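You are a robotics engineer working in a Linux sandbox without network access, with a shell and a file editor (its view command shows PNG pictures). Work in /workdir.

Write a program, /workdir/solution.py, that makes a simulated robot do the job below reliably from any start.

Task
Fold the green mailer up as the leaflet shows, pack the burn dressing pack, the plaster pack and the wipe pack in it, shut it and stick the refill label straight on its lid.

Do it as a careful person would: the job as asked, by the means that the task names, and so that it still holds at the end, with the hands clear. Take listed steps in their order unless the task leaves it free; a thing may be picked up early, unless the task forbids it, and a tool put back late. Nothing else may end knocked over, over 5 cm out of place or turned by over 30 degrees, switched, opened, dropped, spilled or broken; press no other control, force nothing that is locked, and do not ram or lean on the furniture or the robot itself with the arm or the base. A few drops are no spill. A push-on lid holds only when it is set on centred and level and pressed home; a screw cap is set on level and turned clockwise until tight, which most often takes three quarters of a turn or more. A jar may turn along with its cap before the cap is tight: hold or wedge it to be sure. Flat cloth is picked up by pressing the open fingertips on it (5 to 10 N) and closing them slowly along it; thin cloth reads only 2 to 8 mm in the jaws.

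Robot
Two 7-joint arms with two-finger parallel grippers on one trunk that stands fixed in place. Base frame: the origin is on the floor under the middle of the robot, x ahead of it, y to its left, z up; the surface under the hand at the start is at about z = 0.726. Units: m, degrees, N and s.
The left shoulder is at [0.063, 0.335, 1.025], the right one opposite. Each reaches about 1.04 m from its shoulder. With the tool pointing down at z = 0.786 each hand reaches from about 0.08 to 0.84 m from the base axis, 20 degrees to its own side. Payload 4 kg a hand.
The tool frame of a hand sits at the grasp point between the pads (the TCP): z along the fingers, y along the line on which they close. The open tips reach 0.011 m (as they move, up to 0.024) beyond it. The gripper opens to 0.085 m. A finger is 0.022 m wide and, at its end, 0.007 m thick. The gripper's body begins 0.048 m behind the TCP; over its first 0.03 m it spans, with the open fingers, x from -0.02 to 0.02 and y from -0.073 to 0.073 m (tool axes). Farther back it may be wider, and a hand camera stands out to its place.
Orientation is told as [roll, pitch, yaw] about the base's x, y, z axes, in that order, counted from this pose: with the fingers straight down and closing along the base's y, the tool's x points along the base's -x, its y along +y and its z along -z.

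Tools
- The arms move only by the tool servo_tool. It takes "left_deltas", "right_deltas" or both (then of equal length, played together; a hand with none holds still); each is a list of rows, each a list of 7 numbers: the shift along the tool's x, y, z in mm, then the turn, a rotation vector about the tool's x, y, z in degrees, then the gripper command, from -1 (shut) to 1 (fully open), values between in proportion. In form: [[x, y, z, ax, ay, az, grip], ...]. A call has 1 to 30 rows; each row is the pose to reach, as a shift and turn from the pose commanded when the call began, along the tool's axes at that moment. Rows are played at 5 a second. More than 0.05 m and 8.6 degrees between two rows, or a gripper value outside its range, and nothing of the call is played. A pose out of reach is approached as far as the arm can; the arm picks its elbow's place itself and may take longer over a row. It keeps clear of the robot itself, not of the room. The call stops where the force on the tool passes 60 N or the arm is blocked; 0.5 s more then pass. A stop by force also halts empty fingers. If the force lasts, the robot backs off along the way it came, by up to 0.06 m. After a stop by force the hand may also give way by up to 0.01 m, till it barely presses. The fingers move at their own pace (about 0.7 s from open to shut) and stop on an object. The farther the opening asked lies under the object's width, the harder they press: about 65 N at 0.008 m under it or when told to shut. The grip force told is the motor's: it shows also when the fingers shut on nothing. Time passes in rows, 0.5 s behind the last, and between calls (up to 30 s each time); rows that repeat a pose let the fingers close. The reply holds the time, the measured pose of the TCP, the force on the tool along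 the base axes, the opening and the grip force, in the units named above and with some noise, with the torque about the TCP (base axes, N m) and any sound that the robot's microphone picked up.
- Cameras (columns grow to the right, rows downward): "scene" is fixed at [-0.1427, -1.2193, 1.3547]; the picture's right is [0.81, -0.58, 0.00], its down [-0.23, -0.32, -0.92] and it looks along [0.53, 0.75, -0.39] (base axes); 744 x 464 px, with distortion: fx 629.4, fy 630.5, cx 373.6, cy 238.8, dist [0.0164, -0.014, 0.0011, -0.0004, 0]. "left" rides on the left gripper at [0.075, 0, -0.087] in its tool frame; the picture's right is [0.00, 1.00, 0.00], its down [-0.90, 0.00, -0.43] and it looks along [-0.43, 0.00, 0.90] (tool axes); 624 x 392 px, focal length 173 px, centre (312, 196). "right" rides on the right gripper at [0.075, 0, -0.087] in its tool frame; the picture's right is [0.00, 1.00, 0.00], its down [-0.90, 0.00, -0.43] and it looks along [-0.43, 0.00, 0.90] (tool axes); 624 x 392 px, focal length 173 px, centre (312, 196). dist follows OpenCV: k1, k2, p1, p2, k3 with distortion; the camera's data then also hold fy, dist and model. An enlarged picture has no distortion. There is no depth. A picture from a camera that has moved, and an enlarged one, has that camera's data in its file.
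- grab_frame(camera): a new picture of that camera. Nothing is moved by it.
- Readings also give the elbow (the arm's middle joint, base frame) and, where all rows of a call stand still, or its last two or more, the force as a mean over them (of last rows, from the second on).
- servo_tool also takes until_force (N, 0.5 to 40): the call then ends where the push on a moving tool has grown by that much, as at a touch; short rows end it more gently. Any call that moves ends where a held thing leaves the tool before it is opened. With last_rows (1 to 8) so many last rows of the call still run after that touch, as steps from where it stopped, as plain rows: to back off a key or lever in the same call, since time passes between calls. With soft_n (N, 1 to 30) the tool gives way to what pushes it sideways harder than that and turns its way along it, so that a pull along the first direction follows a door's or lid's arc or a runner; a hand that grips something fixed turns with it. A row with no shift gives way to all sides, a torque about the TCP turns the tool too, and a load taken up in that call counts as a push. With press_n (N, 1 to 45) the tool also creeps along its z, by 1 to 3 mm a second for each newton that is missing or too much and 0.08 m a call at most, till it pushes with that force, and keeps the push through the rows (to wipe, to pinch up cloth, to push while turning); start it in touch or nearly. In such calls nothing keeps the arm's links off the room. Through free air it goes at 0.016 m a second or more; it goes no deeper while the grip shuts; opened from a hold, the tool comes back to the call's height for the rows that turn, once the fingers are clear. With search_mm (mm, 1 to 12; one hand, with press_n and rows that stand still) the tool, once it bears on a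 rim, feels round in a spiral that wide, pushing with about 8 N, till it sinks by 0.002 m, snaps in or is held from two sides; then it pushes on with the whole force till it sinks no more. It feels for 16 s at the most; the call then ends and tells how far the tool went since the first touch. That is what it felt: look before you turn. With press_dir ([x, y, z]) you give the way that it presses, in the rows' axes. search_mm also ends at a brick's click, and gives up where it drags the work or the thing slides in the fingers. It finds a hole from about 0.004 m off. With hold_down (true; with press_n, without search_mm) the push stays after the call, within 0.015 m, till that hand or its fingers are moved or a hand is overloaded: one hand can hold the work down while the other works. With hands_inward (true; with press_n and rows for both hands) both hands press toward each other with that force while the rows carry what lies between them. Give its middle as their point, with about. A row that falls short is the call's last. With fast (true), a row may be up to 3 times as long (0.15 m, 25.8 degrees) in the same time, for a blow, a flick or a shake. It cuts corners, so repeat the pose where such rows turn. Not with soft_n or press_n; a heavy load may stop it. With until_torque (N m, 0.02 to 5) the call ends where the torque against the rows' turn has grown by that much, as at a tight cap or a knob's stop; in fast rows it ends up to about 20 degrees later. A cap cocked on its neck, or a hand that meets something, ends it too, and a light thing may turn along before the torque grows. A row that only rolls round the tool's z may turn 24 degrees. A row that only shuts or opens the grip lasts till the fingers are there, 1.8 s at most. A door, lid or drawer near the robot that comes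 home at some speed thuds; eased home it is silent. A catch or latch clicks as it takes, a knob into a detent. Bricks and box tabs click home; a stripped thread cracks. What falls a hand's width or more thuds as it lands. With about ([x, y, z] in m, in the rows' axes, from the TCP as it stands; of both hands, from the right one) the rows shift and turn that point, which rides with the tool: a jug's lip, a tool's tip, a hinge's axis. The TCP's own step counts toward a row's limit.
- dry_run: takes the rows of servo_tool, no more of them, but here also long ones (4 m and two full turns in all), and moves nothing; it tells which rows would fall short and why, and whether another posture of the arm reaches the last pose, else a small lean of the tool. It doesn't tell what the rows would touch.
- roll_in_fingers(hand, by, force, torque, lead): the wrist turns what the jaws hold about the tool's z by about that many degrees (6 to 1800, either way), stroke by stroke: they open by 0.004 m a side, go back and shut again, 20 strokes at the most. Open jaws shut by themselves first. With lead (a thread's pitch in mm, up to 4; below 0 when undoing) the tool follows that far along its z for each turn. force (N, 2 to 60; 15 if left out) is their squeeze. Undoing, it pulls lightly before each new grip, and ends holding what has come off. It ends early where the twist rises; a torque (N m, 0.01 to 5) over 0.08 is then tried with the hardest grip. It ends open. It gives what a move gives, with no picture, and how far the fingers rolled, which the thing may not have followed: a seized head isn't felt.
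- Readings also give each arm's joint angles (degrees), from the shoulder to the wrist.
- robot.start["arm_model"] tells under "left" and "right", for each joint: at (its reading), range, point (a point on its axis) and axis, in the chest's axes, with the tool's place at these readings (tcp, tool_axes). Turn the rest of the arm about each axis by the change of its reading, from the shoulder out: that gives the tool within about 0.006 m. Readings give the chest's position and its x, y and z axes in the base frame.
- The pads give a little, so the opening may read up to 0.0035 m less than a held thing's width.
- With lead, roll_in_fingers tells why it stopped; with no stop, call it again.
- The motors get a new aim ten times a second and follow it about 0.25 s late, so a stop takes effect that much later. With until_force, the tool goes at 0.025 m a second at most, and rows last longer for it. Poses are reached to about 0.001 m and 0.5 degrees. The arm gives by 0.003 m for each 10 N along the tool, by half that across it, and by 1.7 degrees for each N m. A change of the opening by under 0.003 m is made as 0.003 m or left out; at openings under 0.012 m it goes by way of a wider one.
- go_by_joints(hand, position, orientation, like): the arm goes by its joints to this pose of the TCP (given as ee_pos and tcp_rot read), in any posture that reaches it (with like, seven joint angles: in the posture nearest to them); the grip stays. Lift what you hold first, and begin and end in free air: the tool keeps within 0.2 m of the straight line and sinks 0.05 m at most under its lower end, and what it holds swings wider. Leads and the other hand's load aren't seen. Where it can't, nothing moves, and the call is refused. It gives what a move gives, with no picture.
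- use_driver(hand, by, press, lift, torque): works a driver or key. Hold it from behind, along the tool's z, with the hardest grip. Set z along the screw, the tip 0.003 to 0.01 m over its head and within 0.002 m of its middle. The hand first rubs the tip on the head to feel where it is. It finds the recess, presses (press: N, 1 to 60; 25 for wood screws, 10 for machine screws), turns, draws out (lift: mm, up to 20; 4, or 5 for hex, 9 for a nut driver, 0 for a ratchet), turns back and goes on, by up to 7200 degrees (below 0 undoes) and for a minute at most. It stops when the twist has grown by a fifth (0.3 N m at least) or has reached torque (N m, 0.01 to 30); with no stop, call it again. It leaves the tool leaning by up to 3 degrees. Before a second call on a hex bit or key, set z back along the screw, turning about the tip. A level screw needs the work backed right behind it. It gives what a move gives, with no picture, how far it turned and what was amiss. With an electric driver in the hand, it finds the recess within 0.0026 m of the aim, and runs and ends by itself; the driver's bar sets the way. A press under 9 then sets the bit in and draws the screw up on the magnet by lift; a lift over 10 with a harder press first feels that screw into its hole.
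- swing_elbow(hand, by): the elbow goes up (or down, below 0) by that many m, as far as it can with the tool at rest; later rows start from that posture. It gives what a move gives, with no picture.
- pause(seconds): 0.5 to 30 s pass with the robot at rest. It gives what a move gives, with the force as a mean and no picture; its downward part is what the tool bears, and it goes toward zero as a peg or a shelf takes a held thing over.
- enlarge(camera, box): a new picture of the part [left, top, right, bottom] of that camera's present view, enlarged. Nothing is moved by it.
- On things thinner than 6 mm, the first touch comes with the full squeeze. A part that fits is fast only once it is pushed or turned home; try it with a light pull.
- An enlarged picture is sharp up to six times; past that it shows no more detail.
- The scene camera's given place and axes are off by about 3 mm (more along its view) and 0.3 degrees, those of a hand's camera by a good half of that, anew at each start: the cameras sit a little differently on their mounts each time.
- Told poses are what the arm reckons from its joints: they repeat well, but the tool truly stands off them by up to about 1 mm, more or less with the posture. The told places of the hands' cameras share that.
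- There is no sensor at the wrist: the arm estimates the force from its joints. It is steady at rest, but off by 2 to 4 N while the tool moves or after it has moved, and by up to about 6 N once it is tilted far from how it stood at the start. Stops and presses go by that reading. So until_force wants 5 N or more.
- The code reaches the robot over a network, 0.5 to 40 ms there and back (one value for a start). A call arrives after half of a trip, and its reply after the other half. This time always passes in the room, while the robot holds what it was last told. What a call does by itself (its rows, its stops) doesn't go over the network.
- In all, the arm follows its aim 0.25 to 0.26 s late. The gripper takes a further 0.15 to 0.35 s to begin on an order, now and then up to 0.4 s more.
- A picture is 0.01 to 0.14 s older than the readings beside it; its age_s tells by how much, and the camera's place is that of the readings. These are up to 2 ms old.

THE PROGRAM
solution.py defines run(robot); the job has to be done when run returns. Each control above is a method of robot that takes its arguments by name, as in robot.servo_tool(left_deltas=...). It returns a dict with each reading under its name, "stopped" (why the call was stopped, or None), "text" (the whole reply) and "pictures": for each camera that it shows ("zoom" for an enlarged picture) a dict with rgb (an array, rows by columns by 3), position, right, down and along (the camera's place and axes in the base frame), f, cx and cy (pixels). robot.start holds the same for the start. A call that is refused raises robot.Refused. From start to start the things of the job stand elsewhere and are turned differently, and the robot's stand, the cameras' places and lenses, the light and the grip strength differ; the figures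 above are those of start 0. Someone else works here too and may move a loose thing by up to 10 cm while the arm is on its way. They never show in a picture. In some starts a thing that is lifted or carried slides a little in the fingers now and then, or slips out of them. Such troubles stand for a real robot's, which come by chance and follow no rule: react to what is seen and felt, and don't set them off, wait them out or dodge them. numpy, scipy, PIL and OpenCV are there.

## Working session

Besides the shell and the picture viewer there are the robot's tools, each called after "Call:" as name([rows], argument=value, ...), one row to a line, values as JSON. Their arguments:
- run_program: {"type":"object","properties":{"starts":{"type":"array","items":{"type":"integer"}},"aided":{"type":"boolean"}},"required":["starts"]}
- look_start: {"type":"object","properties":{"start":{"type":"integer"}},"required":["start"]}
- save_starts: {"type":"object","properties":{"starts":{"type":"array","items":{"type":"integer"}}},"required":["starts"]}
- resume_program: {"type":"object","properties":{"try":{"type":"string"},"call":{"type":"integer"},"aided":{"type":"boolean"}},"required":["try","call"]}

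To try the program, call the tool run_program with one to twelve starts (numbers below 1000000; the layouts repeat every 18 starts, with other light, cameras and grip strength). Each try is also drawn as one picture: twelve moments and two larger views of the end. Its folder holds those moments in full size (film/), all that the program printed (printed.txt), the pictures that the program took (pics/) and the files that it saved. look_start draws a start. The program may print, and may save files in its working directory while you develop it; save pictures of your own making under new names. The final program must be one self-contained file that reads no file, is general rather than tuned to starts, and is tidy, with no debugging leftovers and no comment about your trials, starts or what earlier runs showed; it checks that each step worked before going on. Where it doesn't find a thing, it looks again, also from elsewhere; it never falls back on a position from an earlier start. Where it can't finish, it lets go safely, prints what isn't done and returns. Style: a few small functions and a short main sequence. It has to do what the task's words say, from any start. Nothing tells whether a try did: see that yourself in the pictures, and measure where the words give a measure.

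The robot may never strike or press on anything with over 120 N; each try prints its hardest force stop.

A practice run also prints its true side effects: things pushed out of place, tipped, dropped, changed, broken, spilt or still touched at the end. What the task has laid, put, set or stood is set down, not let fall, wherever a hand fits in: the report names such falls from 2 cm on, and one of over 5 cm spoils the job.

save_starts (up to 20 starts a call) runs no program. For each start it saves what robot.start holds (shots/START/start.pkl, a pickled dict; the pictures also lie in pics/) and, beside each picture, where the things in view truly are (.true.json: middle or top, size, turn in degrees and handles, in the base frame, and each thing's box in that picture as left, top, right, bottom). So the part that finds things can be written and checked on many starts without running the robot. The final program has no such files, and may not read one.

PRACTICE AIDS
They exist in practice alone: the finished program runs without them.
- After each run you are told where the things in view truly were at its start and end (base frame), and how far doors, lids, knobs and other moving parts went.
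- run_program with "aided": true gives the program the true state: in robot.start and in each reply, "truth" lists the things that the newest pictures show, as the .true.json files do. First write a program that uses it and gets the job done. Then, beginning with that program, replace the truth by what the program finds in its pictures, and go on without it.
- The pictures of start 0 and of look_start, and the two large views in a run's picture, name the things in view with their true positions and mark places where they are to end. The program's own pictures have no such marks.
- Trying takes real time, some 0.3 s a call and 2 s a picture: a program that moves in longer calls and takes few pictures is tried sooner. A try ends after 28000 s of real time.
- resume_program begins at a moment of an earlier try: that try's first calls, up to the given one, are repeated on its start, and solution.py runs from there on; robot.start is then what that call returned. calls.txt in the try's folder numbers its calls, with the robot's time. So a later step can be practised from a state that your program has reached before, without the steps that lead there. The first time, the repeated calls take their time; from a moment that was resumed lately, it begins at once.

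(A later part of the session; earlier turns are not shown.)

View /workdir/dev/m.png

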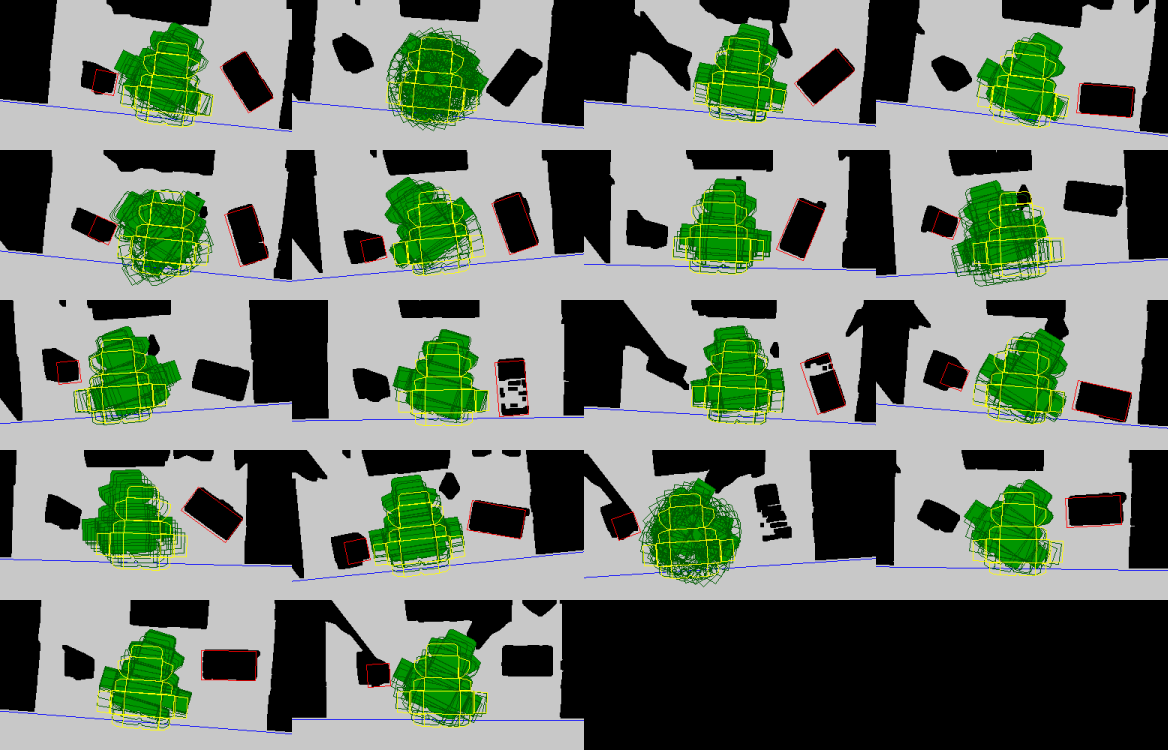

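Call:
run_program(starts=[14,16,3], aided=true)

```text
start 14: the program crashed; ended at 66 s after 34 calls; force stops 0; side effects: refill is still touched; picture: runs/025_start14/film.png
truly, at the start (base frame, m): green mailer middle [0.652, 0.229, 0.726], turned 149.0 degrees; burn dressing pack middle [0.695, -0.226, 0.737], turned -80.0 degrees; green mailer inside top [0.65, 0.226, 0.728], turned 149.0 degrees; plaster pack middle [0.613, -0.241, 0.737], turned -82.0 degrees; wipe pack middle [0.779, -0.212, 0.737], turned -78.0 degrees; refill label middle [0.598, 0.521, 0.8], turned -70.0 degrees; green mailer right wall top middle [0.506, 0.317, 0.726], turned to 0.0 degrees (shut 90.0, open 0.0); green mailer right inner wall middle [0.474, 0.337, 0.726], turned to 0.0 degrees (shut 90.0, open 0.0); green mailer right outer wall middle [0.538, 0.298, 0.726], turned to 0.0 degrees (shut 90.0, open 0.0); green mailer right front ear middle [0.596, 0.373, 0.726], turned to -0.0 degrees (shut 90.0, open 0.0); green mailer right back ear middle [0.498, 0.211, 0.726], turned to 0.0 degrees (shut 90.0, open 0.0); label feeder middle [0.633, 0.534, 0.762], turned -70.0 degrees; green mailer front wall middle [0.702, 0.311, 0.726], turned to 0.0 degrees (shut 90.0, open 0.0); green mailer back wall middle [0.603, 0.147, 0.726], turned to -0.0 degrees (shut 90.0, open 0.0); green mailer right lid wing middle [0.457, 0.124, 0.726], turned to 0.0 degrees (shut 90.0, open 0.0); green mailer lid middle [0.554, 0.066, 0.726], turned to 0.0 degrees (shut 90.0, open 0.0)
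truly, at the end (base frame, m): green mailer middle [0.477, 0.209, 0.726], turned -132.0 degrees; burn dressing pack middle [0.695, -0.226, 0.737], turned -80.0 degrees; green mailer inside top [0.48, 0.207, 0.728], turned -132.0 degrees; plaster pack middle [0.613, -0.241, 0.737], turned -82.0 degrees; wipe pack middle [0.779, -0.212, 0.737], turned -78.0 degrees; refill label middle [0.598, 0.521, 0.8], turned -70.0 degrees; green mailer left back ear middle [0.629, 0.236, 0.726], turned to 0.1 degrees (shut 90.0, open 0.0); green mailer back wall middle [0.548, 0.145, 0.726], turned to 0.0 degrees (shut 90.0, open 0.0); green mailer left outer wall middle [0.566, 0.308, 0.726], turned to 0.0 degrees (shut 90.0, open 0.0); green mailer front wall middle [0.406, 0.274, 0.726], turned to 0.0 degrees (shut 90.0, open 0.0); green mailer right front ear middle [0.324, 0.183, 0.727], turned to 0.2 degrees (shut 90.0, open 0.0); green mailer left wall top middle [0.592, 0.336, 0.726], turned to -0.1 degrees (shut 90.0, open 0.0); green mailer left lid wing middle [0.694, 0.164, 0.726], turned to 0.2 degrees (shut 90.0, open 0.0); green mailer lid middle [0.617, 0.081, 0.726], turned to 0.0 degrees (shut 90.0, open 0.0); green mailer left inner wall middle [0.617, 0.363, 0.726], turned to 0.1 degrees (shut 90.0, open 0.0); green mailer left front ear middle [0.489, 0.364, 0.726], turned to 0.0 degrees (shut 90.0, open 0.0)
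truly, parts that move: green mailer right wall top turns from 90 (shut) to 0 (open) degrees: 0 at the start, 0 to 0 on the way, -0 at the end; green mailer right inner wall turns from 90 (shut) to 0 (open) degrees: 0 at the start, 0 to 0 on the way, -0 at the end; green mailer right outer wall turns from 90 (shut) to 0 (open) degrees: 0 at the start, 0 to 0 on the way, -0 at the end; green mailer right front ear turns from 90 (shut) to 0 (open) degrees: -0 at the start, -0 to 0.2 on the way, 0.2 at the end; green mailer right back ear turns from 90 (shut) to 0 (open) degrees: 0 at the start, 0 to 0 on the way, -0 at the end; green mailer front wall turns from 90 (shut) to 0 (open) degrees: 0 at the start, 0 to 0.1 on the way, 0 at the end; green mailer back wall turns from 90 (shut) to 0 (open) degrees: -0 at the start, -0 to -0 on the way, 0 at the end; green mailer right lid wing turns from 90 (shut) to 0 (open) degrees: 0 at the start, 0 to 0 on the way, 0 at the end
Traceback (most recent call last):
  File "solution.py", line 334, in run
    b=setup(robot); slide(b,survey(b)); front(b,-1 if b.o[1]>0 else 1)
                                        ~~~~~^^^^^^^^^^^^^^^^^^^^^^^^^
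  File "solution.py", line 248, in front
    act(b,s,[E(-4,18)]+[E(a,18-a/8) for a in range(0,56,5)]+[P(a) for a in range(62,157,7)]+[P(157)],v=8); b.rep('front'); joints(b,s); b.wait(10)
    ~~~^^^^^^^^^^^^^^^^^^^^^^^^^^^^^^^^^^^^^^^^^^^^^^^^^^^^^^^^^^^^^^^^^^^^^^^^^^^^^^^^^^^^^^^^^^^^^^^^^^
  File "solution.py", line 135, in act
    return b.go(L,mirror(R) if R else None,**kw)
           ~~~~^^^^^^^^^^^^^^^^^^^^^^^^^^^^^^^^^
  File "solution.py", line 62, in go
    s.last=s.r.servo_tool(**arg,**kw)
           ~~~~~~~~~~~~~~^^^^^^^^^^^^
Refused: row 1 steps farther than a row can; nothing moved

start 16: the program ran to its end; ended at 64 s after 26 calls; force stops 0; side effects: none; picture: runs/025_start16/film.png
truly, at the start (base frame, m): green mailer middle [0.563, -0.019, 0.728], turned -107.0 degrees; burn dressing pack middle [0.689, -0.461, 0.739], turned 179.0 degrees; green mailer inside top [0.567, -0.02, 0.73], turned -107.0 degrees; plaster pack middle [0.69, -0.378, 0.739], turned 177.0 degrees; wipe pack middle [0.687, -0.546, 0.739], turned -179.0 degrees; refill label middle [0.631, 0.305, 0.802], turned -94.0 degrees; green mailer left front ear middle [0.507, 0.125, 0.728], turned to -0.0 degrees (shut 90.0, open 0.0); green mailer front wall middle [0.471, 0.008, 0.728], turned to 0.0 degrees (shut 90.0, open 0.0); green mailer right inner wall middle [0.503, -0.219, 0.728], turned to 0.0 degrees (shut 90.0, open 0.0); green mailer right wall top middle [0.514, -0.183, 0.728], turned to 0.0 degrees (shut 90.0, open 0.0); green mailer left outer wall middle [0.601, 0.108, 0.728], turned to 0.0 degrees (shut 90.0, open 0.0); refill tray middle [0.689, -0.461, 0.734], turned 179.0 degrees; green mailer left wall top middle [0.612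, 0.145, 0.728], turned to 0.0 degrees (shut 90.0, open 0.0); green mailer left inner wall middle [0.622, 0.18, 0.728], turned to 0.0 degrees (shut 90.0, open 0.0); green mailer right outer wall middle [0.525, -0.147, 0.728], turned to 0.0 degrees (shut 90.0, open 0.0); green mailer right back ear middle [0.619, -0.164, 0.728], turned to 0.0 degrees (shut 90.0, open 0.0)
truly, at the end (base frame, m): green mailer middle [0.486, -0.001, 0.728], turned -97.0 degrees; burn dressing pack middle [0.689, -0.461, 0.739], turned 179.0 degrees; green mailer inside top [0.49, -0.001, 0.73], turned -97.0 degrees; plaster pack middle [0.69, -0.378, 0.739], turned 177.0 degrees; wipe pack middle [0.687, -0.546, 0.739], turned -179.0 degrees; refill label middle [0.631, 0.305, 0.802], turned -94.0 degrees; green mailer left front ear middle [0.427, 0.127, 0.762], turned to -27.8 degrees (shut 90.0, open 0.0); green mailer right back ear middle [0.564, -0.134, 0.729], turned to 0.5 degrees (shut 90.0, open 0.0); green mailer right outer wall middle [0.469, -0.133, 0.728], turned to 0.0 degrees (shut 90.0, open 0.0); green mailer front wall middle [0.425, 0.007, 0.763], turned to 91.0 degrees (shut 90.0, open 0.0); green mailer back wall middle [0.581, -0.013, 0.728], turned to 0.0 degrees (shut 90.0, open 0.0); green mailer right front ear middle [0.398, -0.11, 0.762], turned to -27.8 degrees (shut 90.0, open 0.0); green mailer right wall top middle [0.464, -0.17, 0.728], turned to 0.0 degrees (shut 90.0, open 0.0); green mailer right inner wall middle [0.46, -0.207, 0.728], turned to 0.0 degrees (shut 90.0, open 0.0); green mailer right lid wing middle [0.661, -0.136, 0.728], turned to 0.0 degrees (shut 90.0, open 0.0); green mailer left outer wall middle [0.502, 0.131, 0.728], turned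 to 0.0 degrees (shut 90.0, open 0.0)
truly, parts that move: green mailer left front ear turns from 90 (shut) to 0 (open) degrees: -0 at the start, -52.2 to -0 on the way, -27.8 at the end; green mailer front wall turns from 90 (shut) to 0 (open) degrees: 0 at the start, 0 to 153.1 on the way, 91 at the end; green mailer right inner wall turns from 90 (shut) to 0 (open) degrees: 0 at the start, 0 to 0 on the way, 0 at the end; green mailer right wall top turns from 90 (shut) to 0 (open) degrees: 0 at the start, 0 to 0 on the way, 0 at the end; green mailer left outer wall turns from 90 (shut) to 0 (open) degrees: 0 at the start, 0 to 0.1 on the way, 0 at the end; green mailer left wall top turns from 90 (shut) to 0 (open) degrees: 0 at the start, 0 to 0 on the way, -0 at the end; green mailer left inner wall turns from 90 (shut) to 0 (open) degrees: 0 at the start, 0 to 0 on the way, 0 at the end; green mailer right outer wall turns from 90 (shut) to 0 (open) degrees: 0 at the start, 0 to 0.1 on the way, 0 at the end

start 3: the program ran to its end; ended at 66 s after 26 calls; force stops 0; side effects: none; picture: runs/025_start3/film.png
truly, at the start (base frame, m): green mailer middle [0.562, -0.014, 0.733], turned -120.0 degrees; burn dressing pack middle [0.502, -0.464, 0.743], turned -5.0 degrees; green mailer inside top [0.565, -0.016, 0.734], turned -120.0 degrees; plaster pack middle [0.494, -0.547, 0.743], turned -7.0 degrees; wipe pack middle [0.509, -0.379, 0.743], turned -3.0 degrees; refill label middle [0.587, 0.291, 0.806], turned -61.0 degrees; refill tray middle [0.502, -0.464, 0.738], turned -5.0 degrees; green mailer front wall middle [0.479, 0.033, 0.733], turned to 0.0 degrees (shut 90.0, open 0.0); green mailer right inner wall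 middle [0.458, -0.195, 0.733], turned to 0.0 degrees (shut 90.0, open 0.0); green mailer left front ear middle [0.541, 0.139, 0.733], turned to -0.0 degrees (shut 90.0, open 0.0); green mailer right wall top middle [0.477, -0.162, 0.733], turned to 0.0 degrees (shut 90.0, open 0.0); green mailer right back ear middle [0.583, -0.168, 0.733], turned to 0.0 degrees (shut 90.0, open 0.0); green mailer right front ear middle [0.419, -0.073, 0.733], turned to -0.0 degrees (shut 90.0, open 0.0); green mailer right lid wing middle [0.671, -0.207, 0.733], turned to 0.0 degrees (shut 90.0, open 0.0); green mailer right outer wall middle [0.495, -0.13, 0.733], turned to 0.0 degrees (shut 90.0, open 0.0); green mailer left outer wall middle [0.628, 0.101, 0.733], turned to 0.0 degrees (shut 90.0, open 0.0)
truly, at the end (base frame, m): green mailer middle [0.503, -0.027, 0.733], turned -99.0 degrees; burn dressing pack middle [0.502, -0.464, 0.743], turned -5.0 degrees; green mailer inside top [0.507, -0.027, 0.734], turned -99.0 degrees; plaster pack middle [0.494, -0.547, 0.743], turned -7.0 degrees; wipe pack middle [0.509, -0.379, 0.743], turned -3.0 degrees; refill label middle [0.587, 0.291, 0.806], turned -61.0 degrees; green mailer left front ear middle [0.45, 0.104, 0.766], turned to -24.5 degrees (shut 90.0, open 0.0); green mailer right back ear middle [0.577, -0.163, 0.733], turned to 0.7 degrees (shut 90.0, open 0.0); green mailer right outer wall middle [0.481, -0.158, 0.733], turned to 0.0 degrees (shut 90.0, open 0.0); green mailer back wall middle [0.598, -0.042, 0.733], turned to 0.0 degrees (shut 90.0, open 0.0); green mailer right front ear middle [0.412, -0.133, 0.766], turned to -24.5 degrees (shut 90.0, open 0.0); green mailer right wall top middle [0.475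, -0.195, 0.733], turned to 0.0 degrees (shut 90.0, open 0.0); green mailer front wall middle [0.442, -0.017, 0.767], turned to 90.0 degrees (shut 90.0, open 0.0); green mailer left wall top middle [0.53, 0.142, 0.733], turned to 0.0 degrees (shut 90.0, open 0.0); green mailer left outer wall middle [0.524, 0.105, 0.733], turned to 0.0 degrees (shut 90.0, open 0.0); green mailer left inner wall middle [0.536, 0.179, 0.733], turned to 0.0 degrees (shut 90.0, open 0.0)
truly, parts that move: green mailer front wall turns from 90 (shut) to 0 (open) degrees: 0 at the start, 0 to 151.6 on the way, 90 at the end; green mailer right inner wall turns from 90 (shut) to 0 (open) degrees: 0 at the start, 0 to 0 on the way, 0 at the end; green mailer left front ear turns from 90 (shut) to 0 (open) degrees: -0 at the start, -46.8 to -0 on the way, -24.5 at the end; green mailer right wall top turns from 90 (shut) to 0 (open) degrees: 0 at the start, 0 to 0 on the way, 0 at the end; green mailer right back ear turns from 90 (shut) to 0 (open) degrees: 0 at the start, 0 to 0.7 on the way, 0.7 at the end; green mailer right front ear turns from 90 (shut) to 0 (open) degrees: -0 at the start, -46.8 to -0 on the way, -24.5 at the end; green mailer right lid wing turns from 90 (shut) to 0 (open) degrees: 0 at the start, 0 to 0 on the way, 0 at the end; green mailer right outer wall turns from 90 (shut) to 0 (open) degrees: 0 at the start, 0 to 0.3 on the way, 0 at the end
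```

```bash
cd /workdir; for d in $(ls -d runs/*/ | sort -V | tail -3); do echo $d; cut -c1-200 $d/log.txt; done
```

```text
runs/025_start3/
pair ((-67, 164), (67, -164)) 0 15 15
   q [13, 39, -18, 110, 20, 34, 53] [0.318, 0.2762, 1.3532]
   q [0, 47, -23, 92, 23, 45, 50] [0.3661, -0.334, 1.3141]
slid t=28.8 l[-73,170,111]F[-1,0,-2]g0 r[73,-170,110]F[0,0,-1]g0 box[0, 0, 2] y-97 t0 | 
holding t=35.8 l[-156,29,-25]F[-2,0,-1]g0 r[50,-50,9]F[-7,-7,36]g0 box[0, 1, 2] y-97 t0 | 
front t=44.0 l[-15,29,34]F[-12,1,10]g0 r[54,-49,9]F[-3,-3,34]g0 box[4, 2, 2] y-99 t0 | F=148 lfe=-28 rbe=1 rfe=-28
   q [68, 47, 40, 103, -41, 31, 0] [0.1819, 0.044, 1.3081]
   >> ['the left upper arm leant on something, up to 57 N', 'hardest press of base, trunk or arm so far: 56 N', 'stopped in row 9 (left hand): the arm was blocked (upper arm on something outside); the
   >> ['hardest press of base, trunk or arm so far: 56 N']
   >> ['hardest press of base, trunk or arm so far: 56 N']
front done t=65.7 l[-65,162,135]F[-2,0,2]g0 r[50,-69,100]F[2,-1,-2]g0 box[5, 3, 2] y-99 t0 | F=90 lfe=-24 rbe=1 rfe=-24
runs/025_start14/
pair ((-67, -164), (248, 95)) 0 17 41
   >> ['right hand out of reach, approached as far as the arm can: row 26 (row 26: joint 4 at its end (1 is at the shoulder); short by 0.008 m and 2.0 degrees)']
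   >> ['right hand out of reach, approached as far as the arm can: row 1 (row 1: joint 4 at its end (1 is at the shoulder); short by 0.025 m and 5.0 degrees)']
   q [10, 36, 4, 126, -8, 18, -11] [0.304, 0.291, 1.3651]
   q [27, 88, -34, 1, 34, 91, 158] [0.437, -0.1429, 1.0461]
   >> ['right hand out of reach, approached as far as the arm can: row 1 (row 1: joint 4 at its end (1 is at the shoulder); short by 0.019 m and 1.0 degrees)']
slid t=31.8 l[-71,-170,35]F[1,-1,1]g0 r[260,79,8]F[1,1,1]g0 box[3, -5, 1] y-172 t0 | 
pair ((-67, 164), (248, -95)) 16 21 41
   >> ['right hand out of reach, approached as far as the arm can: row 30 (row 30: joint 4 at its end (1 is at the shoulder); short by 0.005 m and 1.0 degrees)']
   >> ['right hand out of reach, approached as far as the arm can: row 1 (row 1: joint 4 at its end (1 is at the shoulder); short by 0.011 m and 2.0 degrees)']
   q [-25, 45, -22, 108, 30, 32, 94] [0.3271, 0.4609, 1.3222]
   q [31, 87, -10, 1, 10, 92, 37] [0.4241, -0.119, 1.049]
   >> ['right hand out of reach, approached as far as the arm can: row 1 (row 1: joint 4 at its end (1 is at the shoulder); short by 0.031 m and 5.0 degrees)']
slid t=47.7 l[-20,184,24]F[1,0,0]g0 r[204,-166,3]F[0,-2,0]g0 box[-12, -8, 2] y-133 t0 | 
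pair ((67, 164), (-67, -164)) 36 5 41
   q [-19, 46, -19, 95, 20, 42, 76] [0.342, 0.4328, 1.3201]
   q [36, 48, -17, 90, 17, 45, 35] [0.316, -0.1551, 1.3089]
slid t=56.9 l[73,170,110]F[0,-1,0]g0 r[-74,-171,111]F[0,1,-1]g0 box[-10, -6, 2] y-132 t0 | 
   >> ['left hand out of reach, approached as far as the arm can: row 16 (row 16: the arm would meet the other arm; short by 0.008 m and 3.0 degrees)', 'right hand out of reach, approached as far as t
holding t=64.8 l[49,49,8]F[-7,-3,37]g0 r[-120,-53,52]F[1,-1,0]g0 box[0, 0, 2] y-132 t0 | 
   >> ['right hand out of reach, approached as far as the arm can: row 1 (row 1: the arm would meet the other arm; short by 0.007 m and 2.0 degrees)']
runs/025_start16/
pair ((-67, 164), (67, -164)) 0 18 18
   q [12, 37, -16, 116, 19, 30, 53] [0.307, 0.283, 1.3621]
   q [8, 46, -16, 94, 17, 43, 53] [0.3591, -0.296, 1.3191]
slid t=28.8 l[-73,170,110]F[0,-1,-1]g0 r[73,-170,110]F[0,1,0]g0 box[3, 0, 1] y-96 t0 | 
holding t=35.3 l[-156,30,-25]F[0,0,2]g0 r[50,-50,8]F[-8,-7,36]g0 box[0, 0, 1] y-96 t0 | 
front t=43.6 l[-15,29,33]F[-10,0,14]g0 r[51,-49,8]F[-6,-7,33]g0 box[2, 1, 1] y-97 t0 | F=149 lfe=-30 rfe=-30
   q [63, 43, 32, 109, -33, 23, -5] [0.198, 0.076, 1.33]
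   >> ['left hand out of reach, approached as far as the arm can: row 3 (row 3: joint 4 at its end (1 is at the shoulder); short by 0.016 m and 7.0 degrees)']
front done t=63.5 l[-111,88,117]F[0,-1,1]g0 r[50,-71,100]F[0,0,-1]g0 box[3, 1, 1] y-97 t0 | F=91 lfe=-28 rfe=-28
```

```bash
cd /workdir && ls && wc dev/*.py && cat dev/mk.sh dev/last.sh
```

```text
dev
pics
runs
shots
solution.py
start0
   44   176  3276 dev/chk.py
   25    97  1642 dev/col.py
   13    39   712 dev/exp.py
   23    80  1553 dev/lay.py
   32   112  1695 dev/lib0.py
   97   416  5600 dev/lib1.py
   44   144  2607 dev/model.py
  105   399  7362 dev/steps.py
   18    71  1543 dev/t1.py
   86   233  5454 dev/vis.py
  487  1767 31444 total
#!/bin/bash
cd /workdir; cat dev/lib1.py dev/model.py dev/vis.py dev/steps.py > solution.py; printf 'def run(robot):\n    b=setup(robot); %s\n' "$1" >> solution.py
#!/bin/bash
# prints the latest run's output and makes a montage of its zoom pictures
d=$(ls -d /workdir/runs/*/ | sort -V | tail -1); echo $d; [ "$1" != "q" ] && cut -c1-260 $d/log.txt
python3 - $d <<'P'
import sys,glob
from PIL import Image
import numpy as np
f=sorted(glob.glob(sys.argv[1]+'pics/*zoom.png'))[-12:]
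if f:
    c=2 if len(f)<=4 else 3; W,H=(620,387) if c==2 else (500,312)
    im=Image.new('RGB',(W*min(c,len(f)),H*((len(f)+c-1)//c)))
    for i,x in enumerate(f): im.paste(Image.open(x).resize((W,H)),((i%c)*W,(i//c)*H))
    a=np.asarray(im)/255.; Image.fromarray((a**0.7*255).astype('uint8')).save('/workdir/dev/m.png')
P
tail -1 $d/calls.txt
```

```bash
cd /workdir && cat dev/lib1.py dev/model.py
```

```text
import numpy as np, pickle, json, time, re
from scipy.spatial.transform import Rotation as Rot
_log=open('log.txt','w')
def print(*a): _log.write(' '.join(str(x) for x in a)+'\n'); _log.flush()
R0=np.diag([-1.,1,-1]); H=('left','right'); A=np.array
def rpy(r,p,y): return Rot.from_euler('xyz',[r,p,y],degrees=True).as_matrix()@R0
def rot(ax,d): return Rot.from_euler(ax,d,degrees=True).as_matrix()
def sd(a): return np.sin(np.radians(a))
def cd(a): return np.cos(np.radians(a))
def proj(c,P):
    d=np.atleast_2d(P)-c['position']; z=d@c['along']
    return np.c_[c['cx']+c['f']*(d@c['right'])/z, c['cy']+c['f']*(d@c['down'])/z]
SHORT={'front wall':'F','back wall':'B','lid':'lid','tuck flap':'tuck'}
def short(n):
    n=n.replace('green mailer ','')
    return SHORT.get(n,''.join(w[0] for w in n.split()))
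def reach(gap): return 11+np.sqrt(57.5**2-(gap/2-5.7)**2)-44
class Bot:
    """poses: (tip mm in box frame, R in box frame, gap mm)"""
    def __init__(s,robot):
        s.r=robot; s.last=robot.start; s.p={}; s.R={}; s.g={h:robot.start[h+'_finger_gap']*1000 for h in H}
        for h in H:
            if s.g[h]<5: s.g[h]=0
        s.T={}; s.sync(); s.scene=None; s.o=np.zeros(3); s.B=np.eye(3)
    def sync(s,hs=H):
        for h in hs:
            s.p[h]=np.array(s.last[h+'_ee_pos'])*1000; s.R[h]=rpy(*s.last[h+'_tcp_rot'])
    def frame(s,o,a): s.o=A(o,float); s.B=rot('z',a)
    def truth(s,cams=('scene',)):
        T={}
        for c in cams:
            r=s.r.grab_frame(camera=c)
            if c=='scene': s.scene=r['pictures']['scene']
            for t in r['truth']: T[t['name']]=t
        s.T.update(T); return T
    def tip(s,h): return s.B.T@(s.p[h]+s.R[h][:,2]*reach(s.g[h])-s.o), s.B.T@s.R[h], s.g[h]
    def mtip(s,h):
        R=rpy(*s.last[h+'_tcp_rot']); return s.B.T@(A(s.last[h+'_ee_pos'])*1000+R[:,2]*reach(s.last[h+'_finger_gap']*1000)-s.o)
    def expand(s,h,keys,v,w):
        p,R,g=s.tip(h); out=[]
        for k in keys:
            k=tuple(k)+(None,)*(3-len(k))
            p1=p if k[0] is None else A(k[0],float); R1=R if k[1] is None else k[1]; g1=g if k[2] is None else k[2]
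            rv=Rot.from_matrix(R.T@R1).as_rotvec()
            n=max(1,int(np.ceil(max(np.linalg.norm(p1-p)/v,np.degrees(np.linalg.norm(rv))/w)-1e-6)))
            out.append((p,R,g,p1,rv,g1,n)); p,R,g=p1,R1,g1
        return out
    def go(s,L=None,Rr=None,v=35,w=8,**kw):
        seg={h:s.expand(h,k,v,w) for h,k in zip(H,(L,Rr)) if k}
        m=max(len(x) for x in seg.values()); P={h:[] for h in seg}
        for i in range(m):
            n=max(x[i][6] for x in seg.values() if i<len(x))
            for h,x in seg.items():
                if i>=len(x): P[h]+=[P[h][-1]]*n; continue
                p,R,g,p1,rv,g1,_=x[i]
                for k in range(1,n+1):
                    Rk=s.B@R@Rot.from_rotvec(rv*k/n).as_matrix(); gk=g+(g1-g)*k/n
                    P[h].append((s.o+s.B@(p+(p1-p)*k/n)-Rk[:,2]*reach(gk),Rk,gk))
        n=len(next(iter(P.values()))); i=0
        while i<n:
            arg={h+'_deltas':[[float(x) for x in(*(s.R[h].T@(a-s.p[h])),*Rot.from_matrix(s.R[h].T@b).as_rotvec(degrees=True),np.clip(g/42.5-1,-1,1))] for a,b,g in P[h][i:i+30]] for h in P}
            s.last=s.r.servo_tool(**arg,**kw)
            for h in P: s.p[h],s.R[h],s.g[h]=P[h][i:i+30][-1]
            extra=[l for l in s.last['text'].split('\n') if not l.startswith(('stops so far','time','left_','right_','chest','left joints','right joints'))]
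            if extra: print('   >>',extra)
            if s.last['stopped'] or 'out of reach' in s.last['text'] or 'press_n' in kw or 'soft_n' in kw: s.sync(P)
            if s.last['stopped'] and 'left the tool' in s.last['text']:
                i+=max(0,int(re.search(r'stopped in row (\d+)',s.last['text'])[1])-2); continue
            if s.last['stopped']: break
            i+=30
        return s.last
    def rep(s,tag,cams=()):
        T=s.truth(cams) if cams else {t['name']:t for t in s.last.get('truth',[])}
        o=f"{tag} t={s.last['time']}"
        for h in H: o+=f" {h[0]}{np.round(s.mtip(h)).astype(int).tolist()}F{np.round(s.B.T@s.last[h+'_force']).astype(int).tolist()}g{s.last[h+'_finger_gap']*1000:.0f}".replace(', ',',')
        if 'green mailer' in T:
            t=T['green mailer']; o+=f" box{np.round(s.B.T@(A(t['centre'])*1000-s.o)).astype(int).tolist()} y{t['yaw']:.0f} t{t['tilt']}"
        o+=' | '+' '.join(f"{short(n)}={t['now']:.0f}" for n,t in sorted(T.items()) if 'now' in t and abs(t['now'])>0.6)
        print(o)
    def snap(s,P=(0,0,40),k=3.0):
        if s.scene is None: s.truth()
        c=s.scene; u,v=proj(c,(s.o+s.B@A(P))/1000)[0]; Hh,W=c['rgb'].shape[:2]; w,h=W/k/2,Hh/k/2
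        u=min(max(u,w),W-w); v=min(max(v,h),Hh-h)
        return s.r.enlarge(camera='scene',box=[int(round(x)) for x in (u-w,v-h,u+w,v+h)])
    def wait(s,t): s.last=s.r.pause(seconds=t)
def ori(yaw,tx=0,ty=0): return rot('x',tx)@rot('y',ty)@rot('z',yaw)@R0
def ang(b,n): return {t['name']:t for t in b.last['truth']}.get('green mailer '+n,{}).get('now')
def setup(robot):
    b=Bot(robot); T=b.truth(('left','right','scene')); m=T['green mailer']
    b.frame([m['centre'][0]*1000,m['centre'][1]*1000,m['foot_top_z'][0]*1000-0.5],m['yaw']+90)
    if robot.start['time']>1: return b
    for h,sg in zip(H,(1,-1)):
        b.last=robot.go_by_joints(hand=h,position=[0.45,0.3*sg,1.0],orientation=[0,0,180],like=[5,15,0,90,0,75,-5])
        b.p[h]=A([450,300.*sg,1000]); b.R[h]=rpy(0,0,180)
    b.truth()
    return b
def boxat(b): return b.B.T@(A({t['name']:t for t in b.last['truth']}['green mailer']['centre'])*1000-b.o)
def both(half): return half+[(u,-v) for u,v in half[::-1]]
EAR=[(64.5,95),(63.5,110),(63.5,148),(67,151.5),(111.5,151.5),(125.5,127),(127.5,95)]
PANELS={'base':(None,None,None,both([(-62,98.4),(61.5,98.4)])),
 'front':('base',(-62,0),(-1,0),both([(-62,95),(-130,95),(-130,11),(-122,8),(-119,0.1)])),
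 'back':('base',(61.5,0),(1,0),both([(61.5,95),(130.3,95)])),
 'lid':('back',(130.3,0),(1,0),both([(130.3,87.3),(250,87.3)])),
 'tuck':('lid',(250,0),(1,0),both([(250,82),(292,82),(302,79),(309.5,71.5),(312.5,61)]))}
for s_,n_ in((1,'L'),(-1,'R')):
    m_=lambda P:[(u,s_*v) for u,v in P]
    PANELS['fear'+n_]=('front',(0,95*s_),(0,s_),m_([(-u,v) for u,v in EAR]))
    PANELS['bear'+n_]=('back',(0,95*s_),(0,s_),m_(EAR))
    PANELS['outer'+n_]=('base',(0,98.4*s_),(0,s_),m_([(-61.5,98.4),(-61.5,167.3),(61.5,167.3),(61.5,98.4)]))
    PANELS['top'+n_]=('outer'+n_,(0,167.3*s_),(0,s_),m_([(-57,167.3),(-57,174.3),(57,174.3),(57,167.3)]))
    PANELS['inner'+n_]=('top'+n_,(0,174.3*s_),(0,s_),m_([(-57,174.3),(-54.5,239.5),(54.5,239.5),(57,174.3)]))
    PANELS['wing'+n_]=('lid',(0,87*s_),(0,s_),m_([(132.5,87),(134.5,101),(142,114),(159,131),(182,146),(221,146),(241,87)]))
def frames(ang):
    F={'base':(np.eye(3),A([0,0,1.5]))}
    for n,(par,h,d,_) in PANELS.items():
        if par:
            R=Rot.from_rotvec(A([d[1],-d[0],0])*ang.get(n,0),degrees=True).as_matrix(); h=A([*h,0.]); Rp,tp=F[par]
            F[n]=(Rp@R,tp+Rp@(h-R@h))
    return F
def lean(cam,out=0,fwd=0):
    "left hand: camera azimuth, then lean outward (+v), then toward the robot (-u)"
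    return rot('y',-fwd)@rot('x',-out)@rot('z',cam+180)@R0
def push(panel,uv,ang,R):
    Rp,t=frames(ang)[panel]; n=Rp[:,2]; k=n@R
    return (Rp@A([*uv,-1.5])+t-n*(11*abs(k[0])+4*abs(k[1])),R,0)
MIR=np.diag([1.,-1,1])
def mirror(keys):
    out=[]
    for k in keys:
        k=tuple(k)+(None,)*(3-len(k)); out.append((None if k[0] is None else MIR@A(k[0],float),None if k[1] is None else MIR@k[1]@MIR,k[2]))
    return out
def act(b,s,own=None,other=None,**kw):
    "keys are given as for the left hand, each hand's v counted toward its own side"
    L,R=(own,other) if s>0 else (other,own)
    return b.go(L,mirror(R) if R else None,**kw)
def turned(key,pivot,axis,deg):
    Q=Rot.from_rotvec(A(axis,float)*deg,degrees=True).as_matrix(); return (A(pivot)+Q@(A(key[0])-A(pivot)),Q@key[1],key[2])
def reframe(b):
    T={t['name']:t for t in b.last.get('truth',[])}
    m=T.get('green mailer') or b.truth(('left','right','scene'))['green mailer']; b.frame([m['centre'][0]*1000,m['centre'][1]*1000,b.o[2]],m['yaw']+90)
C3=('left','right','scene')
```

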